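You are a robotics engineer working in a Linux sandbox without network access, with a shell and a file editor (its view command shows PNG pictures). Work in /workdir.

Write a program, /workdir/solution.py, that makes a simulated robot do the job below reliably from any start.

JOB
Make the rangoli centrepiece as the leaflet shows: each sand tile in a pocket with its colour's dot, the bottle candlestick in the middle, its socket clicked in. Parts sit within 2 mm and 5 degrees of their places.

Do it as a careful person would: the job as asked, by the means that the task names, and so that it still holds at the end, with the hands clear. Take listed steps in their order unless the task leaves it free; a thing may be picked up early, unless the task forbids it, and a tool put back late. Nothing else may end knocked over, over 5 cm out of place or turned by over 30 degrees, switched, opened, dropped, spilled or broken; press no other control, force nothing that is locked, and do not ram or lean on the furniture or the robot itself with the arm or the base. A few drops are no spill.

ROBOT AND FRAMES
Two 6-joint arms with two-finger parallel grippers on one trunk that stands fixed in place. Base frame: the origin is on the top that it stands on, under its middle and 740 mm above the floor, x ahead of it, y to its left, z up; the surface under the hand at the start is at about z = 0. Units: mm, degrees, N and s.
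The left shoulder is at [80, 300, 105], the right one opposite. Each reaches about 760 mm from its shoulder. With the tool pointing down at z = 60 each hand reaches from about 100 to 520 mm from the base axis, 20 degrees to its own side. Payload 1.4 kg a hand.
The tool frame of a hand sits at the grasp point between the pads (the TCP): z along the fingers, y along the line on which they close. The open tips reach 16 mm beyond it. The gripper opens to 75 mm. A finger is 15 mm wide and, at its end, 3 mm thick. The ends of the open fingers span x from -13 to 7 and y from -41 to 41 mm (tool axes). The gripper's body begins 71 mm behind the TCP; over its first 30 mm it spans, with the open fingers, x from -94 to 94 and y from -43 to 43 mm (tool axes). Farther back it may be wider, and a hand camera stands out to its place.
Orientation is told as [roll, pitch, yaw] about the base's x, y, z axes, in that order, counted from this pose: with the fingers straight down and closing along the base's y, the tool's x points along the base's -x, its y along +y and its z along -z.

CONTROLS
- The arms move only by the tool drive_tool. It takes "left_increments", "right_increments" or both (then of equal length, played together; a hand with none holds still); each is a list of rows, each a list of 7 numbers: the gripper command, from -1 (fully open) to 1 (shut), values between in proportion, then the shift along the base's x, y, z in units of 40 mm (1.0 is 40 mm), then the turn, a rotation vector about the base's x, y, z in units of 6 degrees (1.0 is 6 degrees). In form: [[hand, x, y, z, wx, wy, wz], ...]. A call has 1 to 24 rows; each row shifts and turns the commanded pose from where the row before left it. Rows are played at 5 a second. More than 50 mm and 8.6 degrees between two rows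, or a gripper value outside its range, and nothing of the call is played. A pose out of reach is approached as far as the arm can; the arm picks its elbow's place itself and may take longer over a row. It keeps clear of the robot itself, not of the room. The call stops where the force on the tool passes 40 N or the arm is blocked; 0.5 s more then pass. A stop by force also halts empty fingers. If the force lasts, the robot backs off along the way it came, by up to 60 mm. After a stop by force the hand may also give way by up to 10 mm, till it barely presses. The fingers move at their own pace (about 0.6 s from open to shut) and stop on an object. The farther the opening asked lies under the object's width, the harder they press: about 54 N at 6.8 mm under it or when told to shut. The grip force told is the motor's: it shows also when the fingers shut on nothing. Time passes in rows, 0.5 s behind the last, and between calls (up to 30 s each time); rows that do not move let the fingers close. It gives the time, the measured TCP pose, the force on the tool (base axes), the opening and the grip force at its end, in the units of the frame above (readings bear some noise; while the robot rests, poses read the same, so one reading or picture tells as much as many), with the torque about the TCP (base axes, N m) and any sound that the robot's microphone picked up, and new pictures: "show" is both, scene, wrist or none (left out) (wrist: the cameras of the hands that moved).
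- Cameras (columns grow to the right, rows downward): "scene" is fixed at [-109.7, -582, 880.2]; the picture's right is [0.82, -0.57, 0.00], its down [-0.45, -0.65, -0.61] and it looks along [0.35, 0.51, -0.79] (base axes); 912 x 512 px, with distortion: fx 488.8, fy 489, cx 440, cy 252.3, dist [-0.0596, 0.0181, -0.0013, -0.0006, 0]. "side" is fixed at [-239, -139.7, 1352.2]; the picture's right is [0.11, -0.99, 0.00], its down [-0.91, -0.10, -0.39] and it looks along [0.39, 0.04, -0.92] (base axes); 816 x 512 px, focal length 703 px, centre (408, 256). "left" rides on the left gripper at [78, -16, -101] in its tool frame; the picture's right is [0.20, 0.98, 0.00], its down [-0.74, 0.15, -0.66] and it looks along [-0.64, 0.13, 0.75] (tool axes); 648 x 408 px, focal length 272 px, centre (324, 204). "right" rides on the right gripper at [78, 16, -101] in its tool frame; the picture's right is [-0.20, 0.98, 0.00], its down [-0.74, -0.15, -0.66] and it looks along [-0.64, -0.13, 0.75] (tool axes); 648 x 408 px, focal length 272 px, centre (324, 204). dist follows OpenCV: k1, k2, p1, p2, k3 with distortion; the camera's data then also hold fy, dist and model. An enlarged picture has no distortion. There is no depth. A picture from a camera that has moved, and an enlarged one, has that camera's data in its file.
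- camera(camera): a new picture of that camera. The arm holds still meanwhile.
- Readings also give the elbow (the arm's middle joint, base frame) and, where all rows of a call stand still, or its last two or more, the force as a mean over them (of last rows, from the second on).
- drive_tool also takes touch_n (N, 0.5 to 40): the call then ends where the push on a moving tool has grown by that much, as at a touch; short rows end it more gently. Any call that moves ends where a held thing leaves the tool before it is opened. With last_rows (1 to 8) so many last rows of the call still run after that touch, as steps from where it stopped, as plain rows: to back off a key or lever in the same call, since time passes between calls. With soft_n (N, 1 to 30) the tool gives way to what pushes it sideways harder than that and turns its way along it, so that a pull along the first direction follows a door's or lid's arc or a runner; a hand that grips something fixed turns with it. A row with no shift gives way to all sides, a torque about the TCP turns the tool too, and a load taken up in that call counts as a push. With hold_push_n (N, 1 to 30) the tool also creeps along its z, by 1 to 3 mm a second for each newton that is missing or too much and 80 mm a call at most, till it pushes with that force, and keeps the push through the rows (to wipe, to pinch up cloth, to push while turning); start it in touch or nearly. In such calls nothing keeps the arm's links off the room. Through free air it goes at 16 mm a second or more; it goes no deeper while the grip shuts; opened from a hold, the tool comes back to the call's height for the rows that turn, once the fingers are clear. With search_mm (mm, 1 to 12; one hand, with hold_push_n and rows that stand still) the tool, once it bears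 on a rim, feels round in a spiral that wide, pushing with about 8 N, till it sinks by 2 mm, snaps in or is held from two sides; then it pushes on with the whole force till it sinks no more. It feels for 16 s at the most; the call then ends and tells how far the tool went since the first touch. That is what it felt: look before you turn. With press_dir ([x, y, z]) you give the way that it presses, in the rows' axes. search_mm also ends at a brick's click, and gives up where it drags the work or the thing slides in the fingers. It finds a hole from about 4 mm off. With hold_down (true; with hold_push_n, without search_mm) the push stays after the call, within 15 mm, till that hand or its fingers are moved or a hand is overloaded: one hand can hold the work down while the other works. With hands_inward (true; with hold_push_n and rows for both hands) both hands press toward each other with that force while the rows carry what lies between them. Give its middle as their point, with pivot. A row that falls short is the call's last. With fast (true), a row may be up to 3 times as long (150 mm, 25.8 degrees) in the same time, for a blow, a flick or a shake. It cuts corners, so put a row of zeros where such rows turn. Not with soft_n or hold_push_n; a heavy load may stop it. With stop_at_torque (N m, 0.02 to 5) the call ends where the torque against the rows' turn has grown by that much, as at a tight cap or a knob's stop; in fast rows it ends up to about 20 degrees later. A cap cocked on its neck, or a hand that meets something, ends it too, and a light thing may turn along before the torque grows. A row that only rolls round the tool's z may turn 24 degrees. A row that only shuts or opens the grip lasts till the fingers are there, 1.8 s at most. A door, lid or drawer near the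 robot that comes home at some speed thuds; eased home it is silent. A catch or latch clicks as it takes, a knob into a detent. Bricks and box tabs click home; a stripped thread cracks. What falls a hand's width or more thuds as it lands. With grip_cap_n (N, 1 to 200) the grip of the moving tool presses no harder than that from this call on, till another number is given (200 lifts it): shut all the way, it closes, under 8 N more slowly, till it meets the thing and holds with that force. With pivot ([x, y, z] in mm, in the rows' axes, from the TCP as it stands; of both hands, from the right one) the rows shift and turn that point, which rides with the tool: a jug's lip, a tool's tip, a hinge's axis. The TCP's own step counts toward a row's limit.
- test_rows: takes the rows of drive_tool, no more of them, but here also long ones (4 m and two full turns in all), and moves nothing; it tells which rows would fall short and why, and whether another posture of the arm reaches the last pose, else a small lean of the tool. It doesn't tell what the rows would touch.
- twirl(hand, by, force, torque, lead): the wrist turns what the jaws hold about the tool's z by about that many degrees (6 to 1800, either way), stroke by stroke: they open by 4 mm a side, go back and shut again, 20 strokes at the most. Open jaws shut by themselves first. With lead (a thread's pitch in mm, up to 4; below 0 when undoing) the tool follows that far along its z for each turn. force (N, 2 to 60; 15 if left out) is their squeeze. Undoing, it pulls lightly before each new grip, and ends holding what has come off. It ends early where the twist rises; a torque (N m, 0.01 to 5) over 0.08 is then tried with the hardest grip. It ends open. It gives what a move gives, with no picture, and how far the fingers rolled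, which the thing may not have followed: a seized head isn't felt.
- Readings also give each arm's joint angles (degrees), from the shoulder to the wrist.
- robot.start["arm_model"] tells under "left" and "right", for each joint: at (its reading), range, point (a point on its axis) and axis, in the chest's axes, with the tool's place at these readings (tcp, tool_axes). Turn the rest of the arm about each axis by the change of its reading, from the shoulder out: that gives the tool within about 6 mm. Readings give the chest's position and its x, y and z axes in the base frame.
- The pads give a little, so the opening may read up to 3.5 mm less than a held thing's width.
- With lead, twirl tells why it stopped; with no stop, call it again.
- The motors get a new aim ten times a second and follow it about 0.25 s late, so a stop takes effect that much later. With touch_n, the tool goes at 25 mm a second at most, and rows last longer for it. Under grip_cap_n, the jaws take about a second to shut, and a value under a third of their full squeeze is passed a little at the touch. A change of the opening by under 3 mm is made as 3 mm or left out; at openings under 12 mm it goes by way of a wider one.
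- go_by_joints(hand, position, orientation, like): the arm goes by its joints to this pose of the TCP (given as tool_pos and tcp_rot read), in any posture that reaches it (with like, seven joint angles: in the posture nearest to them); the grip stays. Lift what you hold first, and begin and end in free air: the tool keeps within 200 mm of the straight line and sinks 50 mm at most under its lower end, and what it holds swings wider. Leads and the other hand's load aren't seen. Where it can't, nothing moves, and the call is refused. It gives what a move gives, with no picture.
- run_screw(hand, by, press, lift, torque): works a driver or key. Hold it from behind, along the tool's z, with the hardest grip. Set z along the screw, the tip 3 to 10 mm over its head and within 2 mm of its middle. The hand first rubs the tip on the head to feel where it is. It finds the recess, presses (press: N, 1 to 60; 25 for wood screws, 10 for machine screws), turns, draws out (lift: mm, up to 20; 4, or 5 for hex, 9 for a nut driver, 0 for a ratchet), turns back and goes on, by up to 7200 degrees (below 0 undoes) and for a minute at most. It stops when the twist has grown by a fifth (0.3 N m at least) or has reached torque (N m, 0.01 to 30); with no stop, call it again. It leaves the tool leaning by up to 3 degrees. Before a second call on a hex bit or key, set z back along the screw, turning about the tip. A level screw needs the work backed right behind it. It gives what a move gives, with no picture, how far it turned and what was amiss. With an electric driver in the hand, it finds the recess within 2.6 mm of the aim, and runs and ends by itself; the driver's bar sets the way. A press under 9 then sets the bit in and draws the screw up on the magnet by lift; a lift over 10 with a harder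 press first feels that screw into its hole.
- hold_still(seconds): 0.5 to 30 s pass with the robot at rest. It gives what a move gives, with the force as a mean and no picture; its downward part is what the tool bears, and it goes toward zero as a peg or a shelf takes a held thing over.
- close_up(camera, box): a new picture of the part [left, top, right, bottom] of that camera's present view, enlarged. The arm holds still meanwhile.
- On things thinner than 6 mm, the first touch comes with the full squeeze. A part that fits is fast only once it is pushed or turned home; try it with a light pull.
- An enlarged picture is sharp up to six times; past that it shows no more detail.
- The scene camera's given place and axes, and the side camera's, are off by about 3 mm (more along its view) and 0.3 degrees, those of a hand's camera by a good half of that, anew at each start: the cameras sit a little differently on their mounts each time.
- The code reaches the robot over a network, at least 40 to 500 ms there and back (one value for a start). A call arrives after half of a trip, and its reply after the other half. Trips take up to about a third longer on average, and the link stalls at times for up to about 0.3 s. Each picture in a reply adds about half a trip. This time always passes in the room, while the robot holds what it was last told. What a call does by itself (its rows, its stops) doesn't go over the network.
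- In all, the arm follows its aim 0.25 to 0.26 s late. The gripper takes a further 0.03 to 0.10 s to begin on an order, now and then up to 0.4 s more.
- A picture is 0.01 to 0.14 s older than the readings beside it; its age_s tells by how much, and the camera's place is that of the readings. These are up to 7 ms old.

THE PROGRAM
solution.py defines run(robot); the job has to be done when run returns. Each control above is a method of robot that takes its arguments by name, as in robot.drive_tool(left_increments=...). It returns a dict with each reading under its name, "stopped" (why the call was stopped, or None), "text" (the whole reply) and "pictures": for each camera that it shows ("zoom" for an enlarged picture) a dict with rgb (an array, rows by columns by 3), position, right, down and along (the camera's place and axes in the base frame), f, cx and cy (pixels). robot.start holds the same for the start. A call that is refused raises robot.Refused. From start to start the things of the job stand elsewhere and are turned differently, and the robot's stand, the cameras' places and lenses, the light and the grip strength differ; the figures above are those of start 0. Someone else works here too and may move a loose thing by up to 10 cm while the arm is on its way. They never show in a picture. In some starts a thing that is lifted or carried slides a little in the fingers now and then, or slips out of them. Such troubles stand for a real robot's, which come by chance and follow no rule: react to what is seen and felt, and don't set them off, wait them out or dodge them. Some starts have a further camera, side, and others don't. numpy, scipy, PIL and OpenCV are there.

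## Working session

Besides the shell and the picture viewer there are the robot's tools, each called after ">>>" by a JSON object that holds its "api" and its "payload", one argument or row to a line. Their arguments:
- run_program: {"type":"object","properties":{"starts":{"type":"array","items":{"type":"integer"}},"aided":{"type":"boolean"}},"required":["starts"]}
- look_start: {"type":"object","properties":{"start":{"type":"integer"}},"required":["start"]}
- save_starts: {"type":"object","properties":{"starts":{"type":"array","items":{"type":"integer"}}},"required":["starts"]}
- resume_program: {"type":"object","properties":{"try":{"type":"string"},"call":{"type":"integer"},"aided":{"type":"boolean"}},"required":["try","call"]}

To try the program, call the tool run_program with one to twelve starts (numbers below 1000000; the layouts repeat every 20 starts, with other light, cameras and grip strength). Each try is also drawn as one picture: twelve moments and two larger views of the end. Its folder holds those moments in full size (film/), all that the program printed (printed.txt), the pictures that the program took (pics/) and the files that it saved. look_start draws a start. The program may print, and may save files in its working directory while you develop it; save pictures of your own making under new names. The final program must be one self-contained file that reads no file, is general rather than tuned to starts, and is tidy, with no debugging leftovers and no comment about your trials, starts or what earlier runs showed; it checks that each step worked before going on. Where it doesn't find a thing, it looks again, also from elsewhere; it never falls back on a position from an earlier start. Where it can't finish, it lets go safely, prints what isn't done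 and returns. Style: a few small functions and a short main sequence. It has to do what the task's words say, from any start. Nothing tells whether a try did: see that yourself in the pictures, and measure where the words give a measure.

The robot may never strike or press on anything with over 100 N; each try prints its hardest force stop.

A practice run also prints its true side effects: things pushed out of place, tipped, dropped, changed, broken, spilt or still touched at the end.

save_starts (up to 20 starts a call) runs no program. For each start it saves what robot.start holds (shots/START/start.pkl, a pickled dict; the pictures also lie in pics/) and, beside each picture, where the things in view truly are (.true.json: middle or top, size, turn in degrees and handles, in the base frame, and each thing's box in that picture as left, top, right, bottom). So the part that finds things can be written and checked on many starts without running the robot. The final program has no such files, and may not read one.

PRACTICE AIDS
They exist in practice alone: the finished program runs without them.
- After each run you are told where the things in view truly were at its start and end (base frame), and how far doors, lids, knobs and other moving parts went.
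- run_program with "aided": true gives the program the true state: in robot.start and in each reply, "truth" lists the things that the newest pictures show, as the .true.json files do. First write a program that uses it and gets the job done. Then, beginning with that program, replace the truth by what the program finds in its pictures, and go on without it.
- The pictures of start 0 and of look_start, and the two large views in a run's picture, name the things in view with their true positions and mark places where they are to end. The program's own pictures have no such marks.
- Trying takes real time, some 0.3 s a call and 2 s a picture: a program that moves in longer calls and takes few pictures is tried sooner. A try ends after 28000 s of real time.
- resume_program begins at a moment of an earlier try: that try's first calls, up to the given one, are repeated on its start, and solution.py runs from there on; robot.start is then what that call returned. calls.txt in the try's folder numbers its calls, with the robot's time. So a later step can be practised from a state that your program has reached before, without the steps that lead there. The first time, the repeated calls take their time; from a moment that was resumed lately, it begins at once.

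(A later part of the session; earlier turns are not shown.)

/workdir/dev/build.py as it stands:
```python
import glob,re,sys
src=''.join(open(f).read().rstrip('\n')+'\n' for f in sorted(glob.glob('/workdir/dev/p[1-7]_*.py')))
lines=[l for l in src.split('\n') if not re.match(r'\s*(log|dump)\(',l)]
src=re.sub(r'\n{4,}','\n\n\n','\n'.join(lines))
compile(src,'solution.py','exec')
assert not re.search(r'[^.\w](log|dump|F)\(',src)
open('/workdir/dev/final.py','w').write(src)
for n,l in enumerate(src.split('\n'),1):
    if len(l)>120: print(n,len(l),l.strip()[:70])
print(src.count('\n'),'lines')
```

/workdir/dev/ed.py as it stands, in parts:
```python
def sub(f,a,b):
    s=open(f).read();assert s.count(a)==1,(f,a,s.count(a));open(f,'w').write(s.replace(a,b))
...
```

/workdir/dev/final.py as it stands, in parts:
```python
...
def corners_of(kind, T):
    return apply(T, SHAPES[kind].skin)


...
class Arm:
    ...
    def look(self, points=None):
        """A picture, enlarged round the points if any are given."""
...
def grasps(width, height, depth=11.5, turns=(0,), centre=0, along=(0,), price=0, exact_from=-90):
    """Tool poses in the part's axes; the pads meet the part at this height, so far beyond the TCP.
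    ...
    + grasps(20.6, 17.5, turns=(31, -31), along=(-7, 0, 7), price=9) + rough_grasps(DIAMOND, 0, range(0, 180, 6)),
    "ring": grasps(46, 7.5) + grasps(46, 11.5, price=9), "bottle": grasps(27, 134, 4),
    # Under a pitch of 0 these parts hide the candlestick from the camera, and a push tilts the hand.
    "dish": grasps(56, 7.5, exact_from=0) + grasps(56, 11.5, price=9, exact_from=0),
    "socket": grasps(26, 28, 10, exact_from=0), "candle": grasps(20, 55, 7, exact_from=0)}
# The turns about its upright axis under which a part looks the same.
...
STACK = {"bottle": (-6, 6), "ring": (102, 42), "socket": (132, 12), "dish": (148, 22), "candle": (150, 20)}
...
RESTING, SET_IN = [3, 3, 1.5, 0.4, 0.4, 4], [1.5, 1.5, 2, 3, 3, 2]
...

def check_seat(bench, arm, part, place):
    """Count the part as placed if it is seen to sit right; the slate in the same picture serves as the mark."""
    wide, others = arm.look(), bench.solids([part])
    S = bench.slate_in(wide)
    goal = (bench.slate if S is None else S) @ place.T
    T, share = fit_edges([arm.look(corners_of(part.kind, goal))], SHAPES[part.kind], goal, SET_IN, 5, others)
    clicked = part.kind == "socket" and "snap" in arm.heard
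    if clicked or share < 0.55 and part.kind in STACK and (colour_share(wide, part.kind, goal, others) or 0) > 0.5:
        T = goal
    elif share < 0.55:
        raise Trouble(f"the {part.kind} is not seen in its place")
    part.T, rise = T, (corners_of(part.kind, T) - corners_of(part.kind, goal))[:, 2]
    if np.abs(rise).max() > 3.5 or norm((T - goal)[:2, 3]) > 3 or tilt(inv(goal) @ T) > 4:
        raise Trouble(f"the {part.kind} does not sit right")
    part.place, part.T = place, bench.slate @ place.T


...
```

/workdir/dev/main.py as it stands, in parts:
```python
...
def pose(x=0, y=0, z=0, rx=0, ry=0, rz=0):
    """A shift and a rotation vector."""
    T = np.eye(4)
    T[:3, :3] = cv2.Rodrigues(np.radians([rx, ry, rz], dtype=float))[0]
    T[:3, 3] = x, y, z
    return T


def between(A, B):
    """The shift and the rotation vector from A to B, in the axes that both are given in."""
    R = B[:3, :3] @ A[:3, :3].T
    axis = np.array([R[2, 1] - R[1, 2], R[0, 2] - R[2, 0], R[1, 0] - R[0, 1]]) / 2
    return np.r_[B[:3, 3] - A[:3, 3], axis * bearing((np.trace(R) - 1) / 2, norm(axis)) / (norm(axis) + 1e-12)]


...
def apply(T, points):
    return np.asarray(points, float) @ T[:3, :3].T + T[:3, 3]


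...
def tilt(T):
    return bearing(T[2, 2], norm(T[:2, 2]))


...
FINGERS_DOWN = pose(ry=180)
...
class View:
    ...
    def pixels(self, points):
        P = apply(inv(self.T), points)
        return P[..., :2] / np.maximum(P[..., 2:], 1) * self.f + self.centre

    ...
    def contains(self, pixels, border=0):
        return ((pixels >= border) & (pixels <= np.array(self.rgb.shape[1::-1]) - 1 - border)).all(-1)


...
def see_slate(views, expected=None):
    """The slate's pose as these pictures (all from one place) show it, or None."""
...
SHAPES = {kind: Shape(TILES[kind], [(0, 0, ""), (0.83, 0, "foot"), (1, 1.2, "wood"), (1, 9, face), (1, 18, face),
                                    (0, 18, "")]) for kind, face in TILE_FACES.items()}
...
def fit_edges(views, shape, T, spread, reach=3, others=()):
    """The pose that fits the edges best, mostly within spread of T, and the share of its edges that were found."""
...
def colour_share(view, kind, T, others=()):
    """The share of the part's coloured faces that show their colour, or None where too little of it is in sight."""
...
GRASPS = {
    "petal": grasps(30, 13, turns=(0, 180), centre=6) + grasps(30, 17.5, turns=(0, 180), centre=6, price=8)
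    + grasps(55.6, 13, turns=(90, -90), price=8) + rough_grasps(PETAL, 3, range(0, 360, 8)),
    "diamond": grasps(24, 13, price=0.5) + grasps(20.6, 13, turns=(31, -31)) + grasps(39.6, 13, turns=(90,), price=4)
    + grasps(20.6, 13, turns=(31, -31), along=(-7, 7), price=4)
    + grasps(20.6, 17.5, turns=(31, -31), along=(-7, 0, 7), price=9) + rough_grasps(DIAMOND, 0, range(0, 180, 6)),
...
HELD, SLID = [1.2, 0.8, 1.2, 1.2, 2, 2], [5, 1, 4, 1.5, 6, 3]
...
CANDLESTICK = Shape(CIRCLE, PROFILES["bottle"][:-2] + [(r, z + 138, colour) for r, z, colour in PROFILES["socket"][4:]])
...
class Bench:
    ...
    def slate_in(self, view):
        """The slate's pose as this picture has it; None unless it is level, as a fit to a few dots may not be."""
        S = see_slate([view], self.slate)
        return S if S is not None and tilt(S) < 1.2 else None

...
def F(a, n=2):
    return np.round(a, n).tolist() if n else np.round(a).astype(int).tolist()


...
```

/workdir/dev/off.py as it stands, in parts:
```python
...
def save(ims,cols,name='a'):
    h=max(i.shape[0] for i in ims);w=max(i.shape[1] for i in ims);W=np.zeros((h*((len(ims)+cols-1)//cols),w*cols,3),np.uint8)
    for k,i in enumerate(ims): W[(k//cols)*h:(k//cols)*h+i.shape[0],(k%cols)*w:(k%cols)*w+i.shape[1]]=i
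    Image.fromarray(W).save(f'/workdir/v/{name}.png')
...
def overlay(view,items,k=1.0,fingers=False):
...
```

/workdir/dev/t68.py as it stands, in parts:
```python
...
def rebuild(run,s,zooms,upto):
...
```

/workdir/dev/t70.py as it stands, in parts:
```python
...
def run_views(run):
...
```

```bash
cd /workdir/dev; R=$(ls ../runs | grep -E '^(033|034|037|038|042)_'); A=$(echo "$R" | awk 'NR%2==0'); B=$(echo "$R" | awk 'NR%2==1'); (python t70.py $A > r70a.txt 2>&1 &  python t70.py $B > r70b.txt 2>&1; wait); cat r70a.txt r70b.txt | awk '/^0/{printf "\n%s",$0;next}{gsub(/^ +/,"");gsub(/tilt\[[^]]*\]/,"t");gsub(/ sh[0-9.]*\//," s");printf " | %s",$0}' | sort
```

```text
033_start3013 | 491: el38 off[-0.1, -0.2, -0.3] t=1.3 s0.86
033_start3014 | 605: el55 off[0.7, -0.2, -0.2] t=2.3 s0.77
033_start3015
033_start3016 | 612: el52 off[0.4, -0.2, -0.3] t=1.7 s0.79 | 625: el55 off[0.1, -0.3, 0.1] t=1.8 s0.94 | 664: el55 off[0.2, -0.3, -0.4] t=1.8 s0.92 | 676: el52 off[0.2, -0.3, -0.3] t=0.7 s0.45
033_start3017 | 454: el42 off[0.1, -0.1, -0.6] t=0.2 s0.83
033_start3018 | 534: el45 off[-0.0, -0.0, -0.2] t=0.6 s0.89 | 550: el57 off[0.0, 0.2, -0.4] t=0.7 s0.89
033_start3019 | 538: el43 off[0.3, -0.1, -0.6] t=0.9 s0.84
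033_start3020 | 496: el55 off[0.2, 0.6, -0.3] t=1.6 s0.79 | 510: el57 off[-0.2, 0.3, 0.0] t=1.3 s0.91
033_start3021 | 487: el54 off[0.1, 0.1, -0.4] t=0.5 s0.83 | 503: el56 off[-0.1, -0.0, -0.2] t=0.6 s0.94 | 540: el57 off[0.1, -0.1, -0.5] t=0.8 s0.93
033_start3022 | 576: el48 off[0.6, -0.5, -0.4] t=1.6 s0.82
033_start3024 | 633: el45 off[0.1, -0.2, -0.3] t=1.1 s0.87 | 649: el57 off[-0.2, -0.4, -0.3] t=0.8 s0.87 | 679: el57 off[-0.2, -0.4, -0.2] t=0.7 s0.85
033_start3025 | 605: el44 off[0.3, -0.1, -0.5] t=1.0 s0.84 | 622: el55 off[0.1, -0.2, -0.3] t=1.1 s0.89
034_start3026 | 562: el50 off[0.2, -0.3, -0.1] t=0.8 s0.78
034_start3027 | 565: el48 off[-0.2, -0.3, -0.4] t=0.4 s0.90
034_start3028 | 533: el53 off[0.6, -0.4, -0.3] t=1.8 s0.79
034_start3029 | 511: el49 off[-0.3, 0.2, -0.3] t=0.9 s0.87 | 529: el60 off[-0.5, -0.0, 0.1] t=0.7 s0.97
034_start3030 | 523: el80 off[-0.8, 0.9, 0.5] t=0.2 s0.23 | 545: el81 off[-0.9, -0.4, -0.5] t=1.9 s0.94
034_start3031 | 468: el81 off[1.5, 2.2, -0.9] t=2.0 s0.26 | 489: el81 off[-0.2, 0.3, -0.7] t=0.4 s0.99 | 506: el59 off[-0.3, 0.0, -0.2] t=0.6 s0.90
034_start3032 | 542: el52 off[0.7, -0.5, -0.5] t=2.0 s0.81 | 557: el54 off[0.3, -0.7, -0.1] t=2.2 s0.93 | 594: el55 off[0.5, -0.5, -0.5] t=2.0 s0.89
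034_start517 | 473: el43 off[-0.0, -0.2, -0.5] t=0.2 s0.84
034_start644 | 569: el46 off[-0.1, -0.3, -0.3] t=0.6 s0.83 | 584: el58 off[-0.2, -0.3, -0.1] t=0.4 s0.92 | 619: el59 off[-0.4, -0.3, -0.5] t=0.1 s0.90
034_start738 | 516: el45 off[0.1, -0.4, -0.3] t=1.0 s0.90 | 529: el56 off[0.1, -0.3, -0.6] t=1.5 s0.91
034_start859 | 529: el43 off[-0.2, -0.1, -0.5] t=0.4 s0.86 | 584: el55 off[-0.5, -0.2, -0.4] t=0.6 s0.89
034_start901
037_start4000 | 515: el54 off[0.5, 0.7, -0.3] t=2.0 s0.83 | 532: el56 off[0.4, 0.6, -0.3] t=1.9 s0.93 | 566: el58 off[0.3, 0.6, -0.6] t=1.9 s0.89
037_start4001 | 531: el55 off[0.5, -0.3, -0.4] t=1.6 s0.80 | 552: el56 off[0.2, -0.5, -0.1] t=1.6 s0.94 | 587: el58 off[0.4, -0.4, -0.6] t=1.8 s0.93
037_start4002 | 525: el47 off[0.3, -0.3, -0.5] t=0.9 s0.84
037_start4004 | 541: el46 off[0.1, -0.4, -0.5] t=0.8 s0.85 | 558: el58 off[0.0, -0.5, -0.2] t=0.7 s0.91 | 589: el59 off[-0.0, -0.4, -0.7] t=0.4 s0.91
037_start4005 | 559: el43 off[0.4, 0.0, -0.5] t=1.2 s0.87 | 579: el55 off[0.2, -0.1, -0.2] t=1.2 s0.91
037_start4006 | 519: el51 off[-0.0, -0.8, -0.1] t=0.6 s0.80
037_start4007 | 559: el49 off[0.1, -0.2, -0.5] t=0.7 s0.89
037_start4008 | 517: el53 off[0.4, 0.2, -0.2] t=1.9 s0.80 | 532: el55 off[0.1, 0.0, 0.1] t=1.9 s0.95 | 565: el55 off[0.4, 0.2, -0.4] t=2.1 s0.91
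037_start4009 | 699: el57 off[-0.8, -1.3, 0.0] t=1.9 s0.20 | 720: el49 off[0.0, -0.5, -0.4] t=1.1 s0.86 | 738: el61 off[-0.3, -0.6, 0.2] t=1.3 s0.90 | 767: el62 off[-0.1, -0.5, -0.1] t=1.1 s0.87
037_start4017 | 521: el42 off[0.1, -0.0, -0.6] t=0.2 s0.84
037_start4018 | 470: el44 off[0.2, -0.4, -0.2] t=1.2 s0.89 | 489: el56 off[0.2, -0.3, -0.4] t=1.6 s0.92
037_start4019 | 535: el42 off[0.0, -0.2, -0.5] t=0.4 s0.86 | 595: el56 off[-0.2, -0.5, -0.4] t=0.2 s0.92
038_start4010 | 568: el79 off[-1.3, -0.4, 0.2] t=1.1 s0.29 | 592: el80 off[0.2, -0.4, -0.2] t=1.0 s0.95
038_start4011 | 528: el80 off[-0.9, -0.2, 0.7] t=0.4 s0.29 | 548: el82 off[0.1, -0.1, -0.5] t=0.8 s0.98 | 565: el59 off[-0.1, -0.4, 0.1] t=0.9 s0.92 | 602: el59 off[-0.1, -0.3, -0.3] t=0.8 s0.91
038_start4012
038_start4013 | 492: el47 off[-0.0, -0.5, -0.3] t=1.4 s0.87
038_start4014 | 572: el54 off[0.1, -0.6, -0.0] t=1.6 s0.78
038_start4015 | 573: el47 off[0.1, -0.3, -0.3] t=1.6 s0.87
038_start4016 | 558: el51 off[0.5, -0.4, -0.5] t=1.6 s0.75 | 573: el53 off[0.2, -0.6, -0.1] t=1.7 s0.92 | 609: el54 off[0.2, -0.5, -0.5] t=1.4 s0.91
038_start5101 | 535: el54 off[0.2, -0.4, -0.5] t=0.8 s0.85 | 552: el57 off[-0.1, -0.5, -0.3] t=0.7 s0.95
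038_start6217 | 479: el43 off[0.0, -0.0, -0.5] t=0.3 s0.86
038_start7330 | 501: el80 off[-0.0, -0.2, 0.0] t=0.3 s0.26 | 524: el80 off[0.2, -0.0, -0.3] t=0.8 s0.97
038_start8444 | 575: el55 off[-0.1, -0.4, -0.3] t=0.3 s0.80 | 592: el57 off[-0.2, -0.4, -0.4] t=0.4 s0.91 | 627: el58 off[-0.3, -0.3, -0.5] t=0.2 s0.90
038_start9552 | 506: el53 off[0.1, -0.0, -0.3] t=0.7 s0.77 | 521: el54 off[-0.1, -0.3, -0.0] t=0.9 s0.92 | 554: el56 off[0.1, -0.0, -0.5] t=0.9 s0.88
042_start10000 | 513: el55 off[0.1, -0.5, -0.4] t=1.5 s0.82 | 528: el57 off[-0.1, -0.7, -0.2] t=1.5 s0.92 | 563: el57 off[-0.0, -0.7, -0.5] t=1.6 s0.92
042_start10001 | 542: el54 off[0.2, -0.5, -0.6] t=0.9 s0.81 | 562: el56 off[-0.1, -0.7, -0.2] t=1.2 s0.94 | 593: el57 off[-0.1, -0.6, -0.5] t=0.7 s0.90
042_start10002 | 642: el48 off[0.2, -0.5, -0.4] t=0.9 s0.86
042_start10004 | 535: el46 off[-0.2, -0.1, -0.2] t=1.0 s0.88 | 550: el57 off[-0.4, -0.2, -0.1] t=0.7 s0.91 | 578: el59 off[-0.6, -0.1, -0.5] t=0.6 s0.89
042_start10005 | 621: el43 off[0.1, -0.2, -0.5] t=0.4 s0.87 | 635: el55 off[-0.2, -0.4, -0.2] t=0.6 s0.89 | 669: el56 off[-0.2, -0.4, -0.5] t=0.5 s0.88 | 681: el56 off[-0.2, -0.4, -0.6] t=0.4 s0.86
042_start10006 | 628: el50 off[0.0, -0.3, -0.2] t=0.4 s0.81
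042_start10007 | 525: el47 off[-0.3, -0.1, -0.4] t=0.2 s0.90
042_start10008 | 475: el52 off[-0.4, -0.1, -0.4] t=0.2 s0.75 | 491: el54 off[-0.6, -0.2, -0.2] t=0.1 s0.95 | 521: el55 off[-0.3, -0.1, -0.5] t=0.4 s0.92
042_start10009 | 514: el47 off[0.2, -0.3, -0.3] t=1.3 s0.90 | 534: el60 off[0.0, -0.5, 0.0] t=1.2 s0.92 | 571: el60 off[0.1, -0.3, -0.0] t=1.3 s0.92
042_start10010 | 615: el79 off[-0.3, 1.5, -2.0] t=0.7 s0.27 | 634: el80 off[1.9, 0.2, -0.5] t=1.8 s0.97
042_start10011 | 535: el81 off[-0.7, 1.5, -1.6] t=0.8 s0.31 | 560: el81 off[0.8, 0.2, -0.7] t=0.7 s0.96 | 578: el59 off[0.6, -0.1, 0.0] t=2.3 s0.95 | 610: el59 off[0.7, -0.0, -0.4] t=2.4 s0.91
042_start4012 | 547: el52 off[0.3, -0.7, -0.5] t=1.4 s0.78 | 560: el54 off[-0.2, -1.0, 0.0] t=1.6 s0.85 | 590: el55 off[0.2, -1.1, -0.3] t=2.2 s0.89
```

```bash
cd /workdir/dev; cat > t71.py <<'EOF'
from t68 import *
import copy
b,A,V=rebuild('042_start4012',4012,117,700)
ims=[]
for kl,kw,kz in ((611,None,None),(615,616,617),(624,625,626),(633,634,635),(643,644,645),(674,675,676)):
    for k in (kl,kw,kz):
        if k: V[k].width=18.5
    tool=V[kl].tool
    way=min(GRASPS['candle'],key=lambda w:tilt(tool@inv(w.T)))
    v=copy.copy(V[kl]);v.T,v.tool=inv(v.tool)@v.T,np.eye(4)
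    H=inv(way.T) if kl in(611,674) else H
    H,share=fit_edges([v],SHAPES['candle'],H,HELD,6)
    print(kl,'pitch',round(tilt(way.T@FINGERS_DOWN)),'held',F(between(inv(way.T),H)),round(share,2),'world',F((tool@H)[:3,3]-b.slate[:3,3]),F(np.degrees((tool@H)[:2,2])),'q',F(V[kl].q,0))
    if not kw: continue
    S=b.slate_in(V[kw]);T=(b.slate if S is None else S)@pose(z=-6)
    others=[(SHAPES['ring'],b.slate@pose(z=102)),(SHAPES['dish'],b.slate@pose(z=148)),(SHAPES['candle'],V[kz].tool@H)]
    B,share=fit_edges([V[kz]],CANDLESTICK,T,[3,3,2,.7,.7,.1],5,others)
    print('   S',None if S is None else F(between(b.slate,S)),'B',F(between(b.slate@pose(z=-6),B)),round(share,2),'top',F(apply(B,[0,0,176])-apply(b.slate,[0,0,170])))
    if kl in (615,624,674): ims+=[overlay(v,[(SHAPES['candle'],H)]),overlay(V[kz],[(CANDLESTICK,B)]+[(SHAPES['dish'],B@pose(z=154))])]
save(ims,2)
EOF
python t71.py; sed -n 555,600p ../runs/042_start4012/calls.txt | tr '\n' ';'
```

```text
cal 27 1.5 [1.2, 1.3, 1.8, 2.1]
611 pitch 28 held [-0.04, -0.31, -1.25, 0.19, 1.88, -0.06] 0.69 world [45.64, -293.33, 3.94] [2.02, -0.12] q [-21, -15, 127, 37, -2, -4]
615 pitch 28 held [0.2, -0.2, -1.37, 0.28, 2.18, -0.33] 0.7 world [-0.1, -0.49, 188.63] [-0.2, 0.57] q [42, -8, 78, 77, -2, 1]
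   S None B [1.43, 0.47, -1.2, -0.17, 0.11, -0.0] 0.73 top [1.76, 1.0, -1.2]
624 pitch 28 held [-0.3, 0.02, -1.09, 0.14, 1.83, -0.1] 0.71 world [0.02, -0.46, 187.55] [0.12, -0.27] q [42, -8, 79, 76, -2, 1]
   S None B [1.53, 0.56, -1.17, -0.14, 0.06, -0.0] 0.77 top [1.71, 0.98, -1.17]
633 pitch 28 held [-0.07, 0.08, -1.19, 0.09, 2.01, -0.05] 0.74 world [-0.53, -1.02, 188.69] [0.13, 0.08] q [42, -8, 78, 77, -2, 1]
   S None B [1.32, 0.57, -1.27, -0.1, 0.12, -0.0] 0.74 top [1.67, 0.86, -1.27]
643 pitch 28 held [0.17, 0.14, -1.36, 0.05, 2.14, -0.07] 0.7 world [-0.03, -0.55, 188.44] [0.35, 0.16] q [42, -7, 78, 77, -2, 0]
   S None B [1.63, 0.54, -1.4, -0.12, 0.1, -0.0] 0.75 top [1.92, 0.91, -1.4]
674 pitch 28 held [-0.47, 0.4, 0.15, -0.34, 1.53, 0.55] 0.83 world [0.93, 0.55, 187.92] [1.74, 0.6] q [45, -4, 74, 80, 7, 16]
   S None B [2.23, -0.33, -1.59, -0.08, 0.15, 0.0] 0.72 top [2.71, -0.07, -1.59]
555 1188.0 s drive_tool;556 1190.1 s drive_tool;557 1190.6 s close_up;558 1192.5 s drive_tool;559 1198.7 s drive_tool;560 1199.2 s close_up;561 1199.9 s camera;562 1200.8 s close_up;563 1203.0 s drive_tool;564 1204.5 s drive_tool;565 1206.3 s drive_tool;566 1208.1 s drive_tool;567 1210.1 s drive_tool;568 1211.6 s drive_tool;569 1212.1 s close_up;570 1212.9 s camera;571 1213.7 s close_up;572 1215.7 s drive_tool;573 1217.3 s drive_tool;574 1219.0 s drive_tool;575 1220.8 s drive_tool;576 1222.8 s drive_tool;577 1224.3 s drive_tool;578 1224.8 s close_up;579 1225.6 s camera;580 1226.4 s close_up;581 1228.4 s drive_tool;582 1230.0 s drive_tool;583 1231.6 s drive_tool;584 1233.3 s drive_tool;585 1235.1 s drive_tool;586 1237.0 s drive_tool;587 1238.6 s drive_tool;588 1239.1 s close_up;589 1239.9 s camera;590 1240.8 s close_up;591 1242.8 s drive_tool;592 1244.4 s drive_tool;593 1245.9 s drive_tool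;594 1247.7 s drive_tool;595 1249.5 s drive_tool;596 1251.5 s drive_tool;597 1253.0 s drive_tool;598 1254.4 s drive_tool;599 1260.3 s drive_tool;600 1260.8 s close_up;
```

View /workdir/v/a.png

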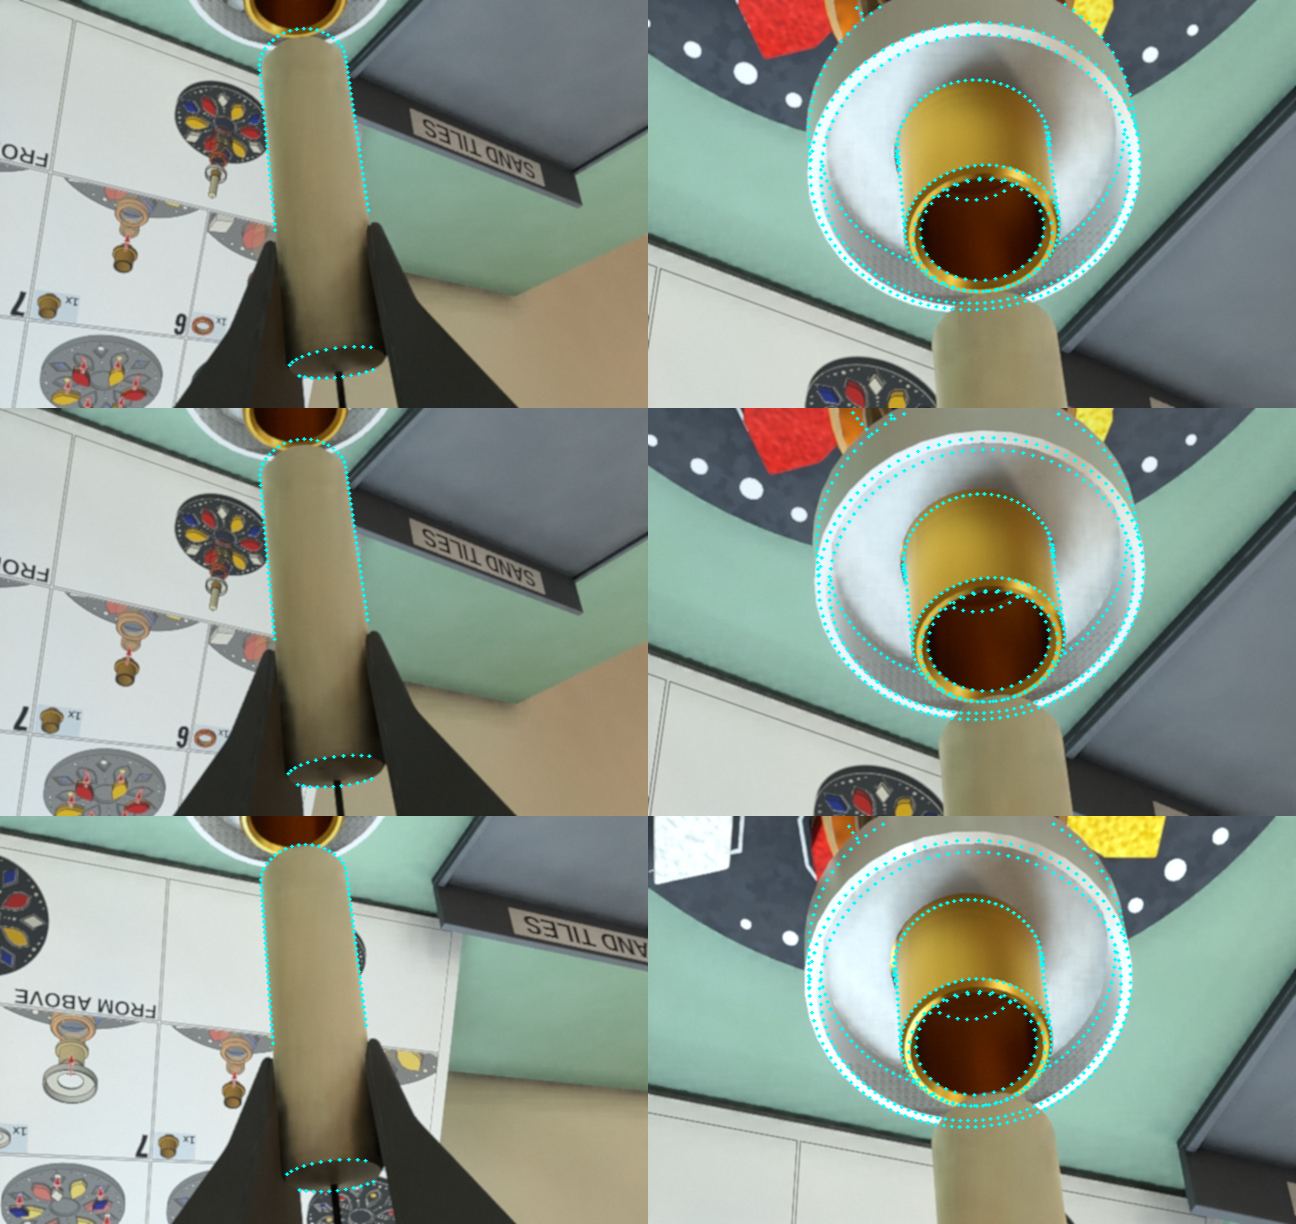

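```bash
cd /workdir/dev; cat > t72.py <<'EOF'
from t68 import *
import copy
b,A,V=rebuild('042_start4012',4012,117,700)
ims=[]
way=[w for w in GRASPS['candle'] if w.exact][3]
def rel(k):
    V[k].width=18.5;v=copy.copy(V[k]);v.T,v.tool=inv(v.tool)@v.T,np.eye(4);return v
for k in (611,615,624,656,671,674):
    v=rel(k);res=[]
    for dx,dz,ry in ((0,0,0),(1,0,0),(-1,0,0),(0,1,0),(0,-1,0),(0,0,2),(0,0,-2)):
        H0=pose(dx,0,dz,ry=ry)@inv(way.T)
        H,share=fit_edges([v],SHAPES['candle'],H0,HELD,6);res.append((share,H))
        print(k,F(between(inv(way.T),H)),'foot in part axes',F((way.T@H)[:3,3]),round(share,2))
    ims.append(overlay(v,[(SHAPES['candle'],res[0][1])])[:,160:480])
save(ims,6)
EOF
python t72.py
```

```text
cal 27 1.5 [1.2, 1.3, 1.8, 2.1]
611 [-0.04, -0.31, -1.25, 0.19, 1.88, -0.06] foot in part axes [-0.55, -0.31, 1.12] 0.69
611 [0.28, -0.27, -1.48, 0.15, 2.08, -0.12] foot in part axes [-0.94, -0.27, 1.17] 0.69
611 [-0.37, -0.36, -1.01, 0.24, 1.69, -0.03] foot in part axes [-0.15, -0.36, 1.07] 0.7
611 [-0.15, -0.34, -1.1, 0.25, 1.93, -0.0] foot in part axes [-0.39, -0.34, 1.04] 0.69
611 [0.11, -0.28, -1.45, 0.15, 1.83, -0.13] foot in part axes [-0.78, -0.28, 1.23] 0.7
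611 [0.76, -0.19, -1.82, 0.06, 2.4, -0.18] foot in part axes [-1.52, -0.19, 1.25] 0.67
611 [-2.14, -0.54, -0.66, 0.59, -2.56, -0.33] foot in part axes [1.58, -0.54, 1.59] 0.81
615 [-0.9, -0.31, -0.55, 0.26, 1.58, -0.24] foot in part axes [0.54, -0.31, 0.91] 0.76
615 [-0.68, -0.28, -0.71, 0.25, 1.72, -0.26] foot in part axes [0.27, -0.28, 0.94] 0.77
615 [-1.07, -0.33, -0.42, 0.26, 1.48, -0.23] foot in part axes [0.75, -0.33, 0.87] 0.76
615 [-1.03, -0.33, -0.37, 0.28, 1.64, -0.16] foot in part axes [0.73, -0.33, 0.81] 0.76
615 [-0.17, -0.25, -1.18, 0.25, 1.8, -0.45] foot in part axes [-0.4, -0.25, 1.12] 0.7
615 [0.54, -0.14, -1.6, 0.12, 2.43, -0.51] foot in part axes [-1.22, -0.14, 1.16] 0.72
615 [-2.25, -0.38, -0.1, 0.37, -1.37, -0.35] foot in part axes [1.94, -0.38, 1.14] 0.71
624 [-0.62, -0.0, -0.81, 0.1, 1.66, -0.06] foot in part axes [0.17, -0.0, 1.0] 0.77
624 [-0.56, -0.0, -0.86, 0.11, 1.69, -0.08] foot in part axes [0.09, -0.0, 1.03] 0.76
624 [-1.79, -0.09, 0.02, 0.1, 0.98, 0.15] foot in part axes [1.59, -0.09, 0.83] 0.78
624 [-1.8, -0.11, 0.14, 0.14, 1.16, 0.25] foot in part axes [1.66, -0.11, 0.72] 0.8
624 [-0.52, 0.01, -0.99, 0.1, 1.55, -0.14] foot in part axes [-0.01, 0.01, 1.12] 0.76
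624 [0.16, 0.09, -1.4, 0.03, 2.14, -0.2] foot in part axes [-0.8, 0.09, 1.16] 0.73
624 [-1.94, -0.13, 0.17, 0.16, 0.91, 0.21] foot in part axes [1.79, -0.13, 0.76] 0.81
656 [-1.71, -0.08, -1.58, 0.37, -0.58, 0.05] foot in part axes [0.77, -0.08, 2.2] 0.76
656 [0.39, 0.12, -1.52, 0.07, 2.13, 0.13] foot in part axes [-1.06, 0.12, 1.16] 0.61
656 [-1.78, -0.12, -1.24, 0.34, -0.35, 0.02] foot in part axes [0.99, -0.12, 1.93] 0.79
656 [-1.84, -0.16, -0.87, 0.45, -0.09, 0.19] foot in part axes [1.22, -0.16, 1.63] 0.79
656 [-1.62, -0.02, -2.05, 0.29, -0.93, -0.05] foot in part axes [0.47, -0.02, 2.57] 0.73
656 [1.02, 0.22, -1.91, -0.04, 2.67, 0.1] foot in part axes [-1.79, 0.22, 1.21] 0.61
656 [-2.26, -0.16, -0.53, 0.45, -2.91, -0.12] foot in part axes [1.75, -0.16, 1.53] 0.79
671 [-0.46, 0.61, -1.21, -0.15, 0.03, 0.76] foot in part axes [-0.16, 0.61, 1.28] 0.75
671 [-0.42, 0.63, -1.3, -0.13, -0.03, 0.83] foot in part axes [-0.24, 0.63, 1.35] 0.76
671 [-0.5, 0.61, -1.13, -0.15, 0.05, 0.77] foot in part axes [-0.09, 0.61, 1.23] 0.76
671 [-0.5, 0.6, -1.01, -0.11, 0.18, 0.85] foot in part axes [-0.03, 0.6, 1.13] 0.78
671 [-0.4, 0.63, -1.47, -0.16, -0.18, 0.65] foot in part axes [-0.33, 0.63, 1.49] 0.76
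671 [-0.36, 0.66, -1.5, -0.1, -0.12, 0.9] foot in part axes [-0.38, 0.66, 1.5] 0.76
671 [-0.5, 0.64, -1.21, -0.07, -0.08, 0.99] foot in part axes [-0.13, 0.64, 1.3] 0.76
674 [-0.47, 0.4, 0.15, -0.34, 1.53, 0.55] foot in part axes [0.49, 0.4, 0.09] 0.83
674 [-0.42, 0.4, 0.13, -0.35, 1.6, 0.56] foot in part axes [0.43, 0.4, 0.08] 0.82
674 [-0.51, 0.39, 0.2, -0.34, 1.53, 0.58] foot in part axes [0.54, 0.39, 0.06] 0.84
674 [-0.52, 0.38, 0.38, -0.34, 1.74, 0.64] foot in part axes [0.64, 0.38, -0.1] 0.85
674 [-0.42, 0.42, -0.09, -0.35, 1.33, 0.47] foot in part axes [0.32, 0.42, 0.27] 0.81
674 [-0.37, 0.42, 0.09, -0.37, 1.68, 0.58] foot in part axes [0.37, 0.42, 0.09] 0.81
674 [-0.56, 0.4, 0.35, -0.34, 1.64, 0.72] foot in part axes [0.66, 0.4, -0.05] 0.86
```

View /workdir/v/a.png

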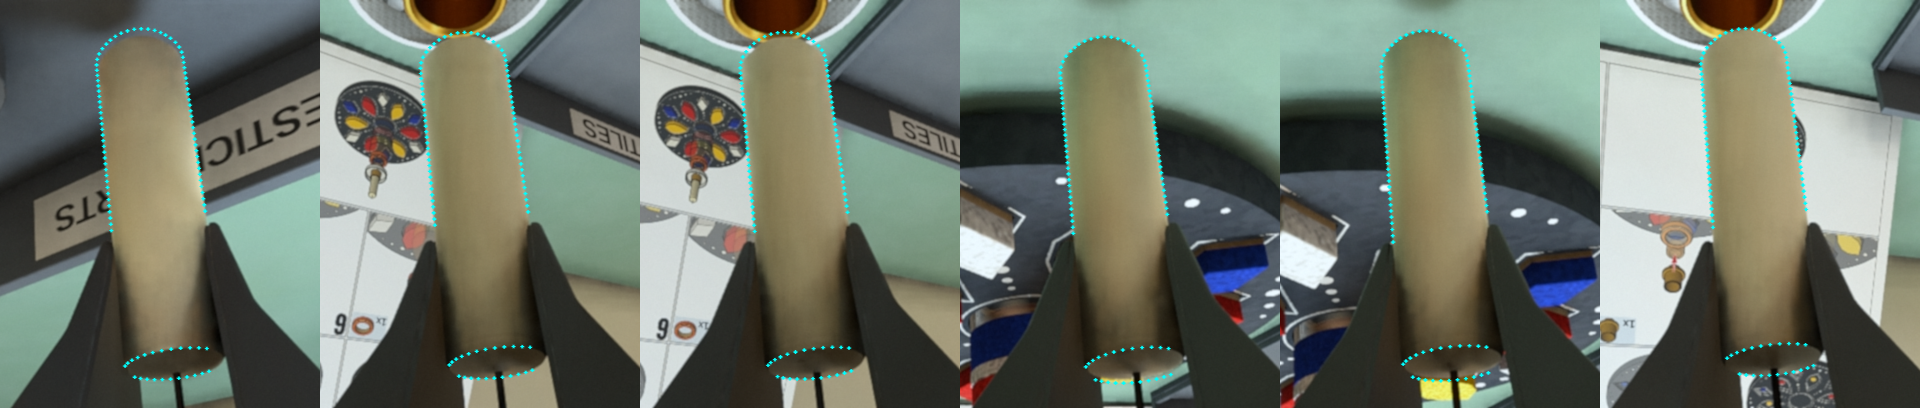

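```bash
cd /workdir/runs; python - <<'EOF'
import glob,re
for r in sorted(glob.glob('03[3478]_*')+glob.glob('042_*')):
    s=''.join({'drive_tool':'d','camera':'c','close_up':'z'}.get(l.split()[-1],'?') for l in open(r+'/calls.txt'))
    at=[m.start() for m in re.finditer('zcz',s)]
    # group attempts: a retry follows with drives only in between
    g=[];last=None
    for a in at:
        if last is not None and set(s[last+3:a])=={'d'}: g[-1]+=1
        else: g.append(1)
        last=a
    print(r,g,end=' | ')
EOF
```

```text
033_start3013 [1, 1, 1, 1] | 033_start3014 [1, 1, 1, 1] | 033_start3015 [1, 1, 1, 1] | 033_start3016 [1, 1, 1, 1] | 033_start3017 [1, 1, 1, 1] | 033_start3018 [1, 1, 1, 1] | 033_start3019 [1, 1, 1, 1] | 033_start3020 [1, 1, 3, 1] | 033_start3021 [1, 1, 1, 1] | 033_start3022 [1, 1, 2, 1] | 033_start3024 [1, 1, 1, 1] | 033_start3025 [1, 1, 1, 1] | 034_start3026 [1, 1, 1, 1] | 034_start3027 [1, 1, 1, 1] | 034_start3028 [1, 1, 1, 1] | 034_start3029 [1, 1, 1, 1] | 034_start3030 [1, 1, 1, 1] | 034_start3031 [1, 1, 1, 1] | 034_start3032 [1, 1, 1, 1] | 034_start517 [1, 1, 1, 1] | 034_start644 [1, 1, 1, 1] | 034_start738 [1, 1, 1, 1] | 034_start859 [1, 1, 1, 1] | 034_start901 [1, 1, 1, 1] | 037_start4000 [1, 1, 1, 1] | 037_start4001 [1, 1, 1, 1] | 037_start4002 [1, 1, 1, 1] | 037_start4004 [1, 1, 1, 1] | 037_start4005 [1, 1, 1, 1] | 037_start4006 [1, 1, 1, 1] | 037_start4007 [1, 1, 1, 1] | 037_start4008 [1, 1, 1, 1] | 037_start4009 [1, 1, 1, 1] | 037_start4017 [1, 1, 1, 1] | 037_start4018 [1, 1, 1, 1] | 037_start4019 [1, 1, 1, 1] | 038_start4010 [1, 1, 1, 1] | 038_start4011 [1, 1, 1, 1] | 038_start4012 [1, 2] | 038_start4013 [1, 1, 1, 1] | 038_start4014 [1, 1, 1, 2] | 038_start4015 [1, 1, 1, 1] | 038_start4016 [1, 1, 1, 1] | 038_start5101 [1, 1, 1, 1] | 038_start6217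 [1, 1, 1, 1] | 038_start7330 [1, 1, 2, 1] | 038_start8444 [1, 1, 1, 1] | 038_start9552 [1, 1, 1, 1] | 042_start10000 [1, 1, 1, 1] | 042_start10001 [1, 1, 1, 1] | 042_start10002 [1, 1, 1, 1] | 042_start10004 [1, 1, 1, 1] | 042_start10005 [1, 1, 2, 1] | 042_start10006 [1, 1, 1, 1] | 042_start10007 [1, 1, 1, 1] | 042_start10008 [1, 1, 1, 1] | 042_start10009 [1, 1, 1, 1] | 042_start10010 [1, 1, 1, 1] | 042_start10011 [1, 1, 1, 1] | 042_start4012 [1, 1, 1, 4, 1] | 
```

```bash
cd /workdir/dev; cat ed.py; grep -n '"ring": grasps' p*.py; grep -n 'def check_seat' p*.py; cp final.py final_042.py
python - <<'EOF'
from ed import sub
sub('p6_plan.py','''    "ring": grasps(46, 7.5) + grasps(46, 11.5, price=9), "bottle": grasps(27, 134, 4),
    # Under a pitch of 0 these parts hide the candlestick from the camera, and a push tilts the hand.
''','''    "bottle": grasps(27, 134, 4),
    # Under a pitch of 0 these parts hide the candlestick from the camera, and a push tilts the hand.
    "ring": grasps(46, 7.5, exact_from=0) + grasps(46, 11.5, price=9, exact_from=0),
''')
sub('p7_job.py','''def check_seat(bench, arm, part, place):
''','''def off_neck(views, T, goal):
    """How far the ring at T lies off the bottle's axis; no other part has so much play in its place."""
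    bottle = goal @ pose(z=STACK["bottle"][0] - STACK["ring"][0])
    bottle, share = fit_edges(views, SHAPES["bottle"], bottle, [2, 2, 1, 0.4, 0.4, 0.1], 4, [(SHAPES["ring"], T)])
    return norm(apply(inv(bottle) @ T, [0, 0, SHAPES["ring"].height / 2])[:2]) if share > 0.5 else 0


def check_seat(bench, arm, part, place):
''')
sub('p7_job.py','''    T, share = fit_edges([arm.look(corners_of(part.kind, goal))], SHAPES[part.kind], goal, SET_IN, 5, others)
''','''    near = arm.look(corners_of(part.kind, goal))
    T, share = fit_edges([near], SHAPES[part.kind], goal, SET_IN, 5, others)
''')
sub('p7_job.py','''    if np.abs(rise).max() > 3.5 or norm((T - goal)[:2, 3]) > 3 or tilt(inv(goal) @ T) > 4:
''','''    if (np.abs(rise).max() > 3.5 or norm((T - goal)[:2, 3]) > 3 or tilt(inv(goal) @ T) > 4
            or part.kind == "ring" and share >= 0.55 and off_neck([wide, near], T, goal) > 1.6):
''')
EOF
python build.py; diff final_042.py final.py; cat mc2.py
```

```text
def sub(f,a,b):
    s=open(f).read();assert s.count(a)==1,(f,a,s.count(a));open(f,'w').write(s.replace(a,b))
def cut(f,a,b,new):
    """replace from a up to (not including) b"""
    s=open(f).read();i=s.index(a);j=s.index(b,i+1) if b else len(s);open(f,'w').write(s[:i]+new+s[j:])
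p6_plan.py:32:    "ring": grasps(46, 7.5) + grasps(46, 11.5, price=9), "bottle": grasps(27, 134, 4),
p7_job.py:292:def check_seat(bench, arm, part, place):
1487 lines
905c905
<     "ring": grasps(46, 7.5) + grasps(46, 11.5, price=9), "bottle": grasps(27, 134, 4),
---
>     "bottle": grasps(27, 134, 4),
906a907
>     "ring": grasps(46, 7.5, exact_from=0) + grasps(46, 11.5, price=9, exact_from=0),
1230a1232,1238
> def off_neck(views, T, goal):
>     """How far the ring at T lies off the bottle's axis; no other part has so much play in its place."""
>     bottle = goal @ pose(z=STACK["bottle"][0] - STACK["ring"][0])
>     bottle, share = fit_edges(views, SHAPES["bottle"], bottle, [2, 2, 1, 0.4, 0.4, 0.1], 4, [(SHAPES["ring"], T)])
>     return norm(apply(inv(bottle) @ T, [0, 0, SHAPES["ring"].height / 2])[:2]) if share > 0.5 else 0
> 
> 
1236c1244,1245
<     T, share = fit_edges([arm.look(corners_of(part.kind, goal))], SHAPES[part.kind], goal, SET_IN, 5, others)
---
>     near = arm.look(corners_of(part.kind, goal))
>     T, share = fit_edges([near], SHAPES[part.kind], goal, SET_IN, 5, others)
1243c1252,1253
<     if np.abs(rise).max() > 3.5 or norm((T - goal)[:2, 3]) > 3 or tilt(inv(goal) @ T) > 4:
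---
>     if (np.abs(rise).max() > 3.5 or norm((T - goal)[:2, 3]) > 3 or tilt(inv(goal) @ T) > 4
>             or part.kind == "ring" and share >= 0.55 and off_neck([wide, near], T, goal) > 1.6):
"""offline: only the candlestick's parts, moved about, also near the arms' feet"""
from mc import *
runs=sorted(r for r in os.listdir('../runs') if r[:3] in('026','027','028','032') and glob.glob(f'../runs/{r}/bench*.pkl'))
for seed in range(int(sys.argv[1]),int(sys.argv[2])):
    b=first_bench(runs[seed%len(runs)]);rng=np.random.default_rng(seed)
    if b is None: continue
    for a in b.arms:
        x,y,_=MAP_POINTS[b.table].T;a.walls=max(x.max(),680),min(y.min(),-540),max(y.max(),540)
    for part in b.parts:
        if part.kind in TILES and not part.place:
            part.place=next(p for p in b.open_places() if p.kind==part.kind);part.T=b.slate@part.place.T
    shuffle(b,rng,1)
    if seed%2:
        part=next(p for p in b.parts if p.kind==('socket','dish','candle')[seed//2%3]);S=b.free_spots();S=S[S[:,0]>110]
        part.T=pose(*S[np.argsort(norm(S[:,:2]-[60,-300],axis=1))[rng.integers(8)]]);print(part.kind,F(part.T[:3,3],0),end=' ')
    simulate(b,f'{seed}')
```

```bash
cd /workdir/dev; cat > t73.py <<'EOF'
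from t70 import *
for run in sys.argv[1:]:
    out=[]
    for n,w,z in run_views(run):
        S=see_slate([w])
        if S is None: continue
        G=S@pose(z=102);bot=[(SHAPES['bottle'],S@pose(z=-6))]
        c=colour_share(w,'ring',G,bot)
        if not c or c<.4 or not z.contains(z.pixels(apply(G,[[0,0,6]])),30).all(): continue
        T,sr=fit_edges([z],SHAPES['ring'],G,SET_IN,5,bot)
        if sr>=.55:
            out=f'{off_neck([w,z],T,G):.1f}/{off_neck([w,z],T,pose(1.5,1,1)@G):.1f}/{off_neck([w,z],T,pose(-1,1.5,-1)@G):.1f}';break
    print(run[4:],out,end=' | ',flush=True)
EOF
python -c "import off"; R=$(ls ../runs | grep -E '^(033|034|037|038|042)_'); A=$(echo "$R" | awk 'NR%2==0'); B=$(echo "$R" | awk 'NR%2==1'); (python t73.py $A > r73a.txt 2>&1 & sleep 2; python t73.py $B > r73b.txt 2>&1; wait); cat r73a.txt r73b.txt
```

```text
start3014 0.7/0.9/0.6 | start3016 0.5/0.7/0.3 | start3018 0.0/0.3/0.4 | start3020 0.6/0.9/0.3 | start3022 0.7/0.9/0.8 | start3025 0.3/0.5/0.4 | start3027 0.3/0.3/0.6 | start3029 0.4/0.4/0.8 | start3031 0.4/0.4/0.4 | start517 0.2/0.2/0.6 | start738 0.4/0.3/0.9 | start901 [] | start4001 0.6/0.8/0.6 | start4004 0.4/0.4/0.6 | start4006 0.8/0.6/1.2 | start4008 0.4/0.7/0.1 | start4017 0.1/0.4/0.5 | start4019 0.2/0.3/0.6 | start4011 0.2/0.2/0.2 | start4013 0.5/0.3/1.0 | start4015 0.3/0.4/0.6 | start5101 0.5/0.6/0.7 | start7330 0.2/0.1/0.3 | start9552 0.1/0.4/0.3 | start10001 0.6/0.7/0.8 | start10004 0.2/0.2/0.7 | start10006 0.3/0.2/0.6 | start10008 0.4/0.1/0.7 | start10010 2.0/1.9/2.0 | start4012 0.8/0.8/1.2 | start3013 0.3/0.1/0.9 | start3015 [] | start3017 0.2/0.2/0.6 | start3019 0.3/0.6/0.5 | start3021 0.1/0.4/0.3 | start3024 0.2/0.4/0.7 | start3026 0.4/0.5/0.9 | start3028 0.7/1.0/0.6 | start3030 0.9/1.0/0.5 | start3032 0.8/1.0/0.8 |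 start644 0.2/0.2/0.7 | start859 0.1/0.3/0.5 | start4000 0.9/1.2/0.5 | start4002 0.4/0.6/0.6 | start4005 0.5/0.8/0.3 | start4007 0.2/0.5/0.5 | start4009 0.5/0.5/0.7 | start4018 0.4/0.4/0.8 | start4010 0.5/0.4/0.5 | start4012 [] | start4014 0.6/0.5/1.0 | start4016 0.7/0.8/0.6 | start6217 0.1/0.2/0.6 | start8444 0.4/0.2/0.7 | start10000 0.6/0.5/0.9 | start10002 0.6/0.7/0.7 | start10005 0.2/0.3/0.6 | start10007 0.3/0.2/0.7 | start10009 0.4/0.5/0.7 | start10011 0.8/0.8/0.8 | 
```

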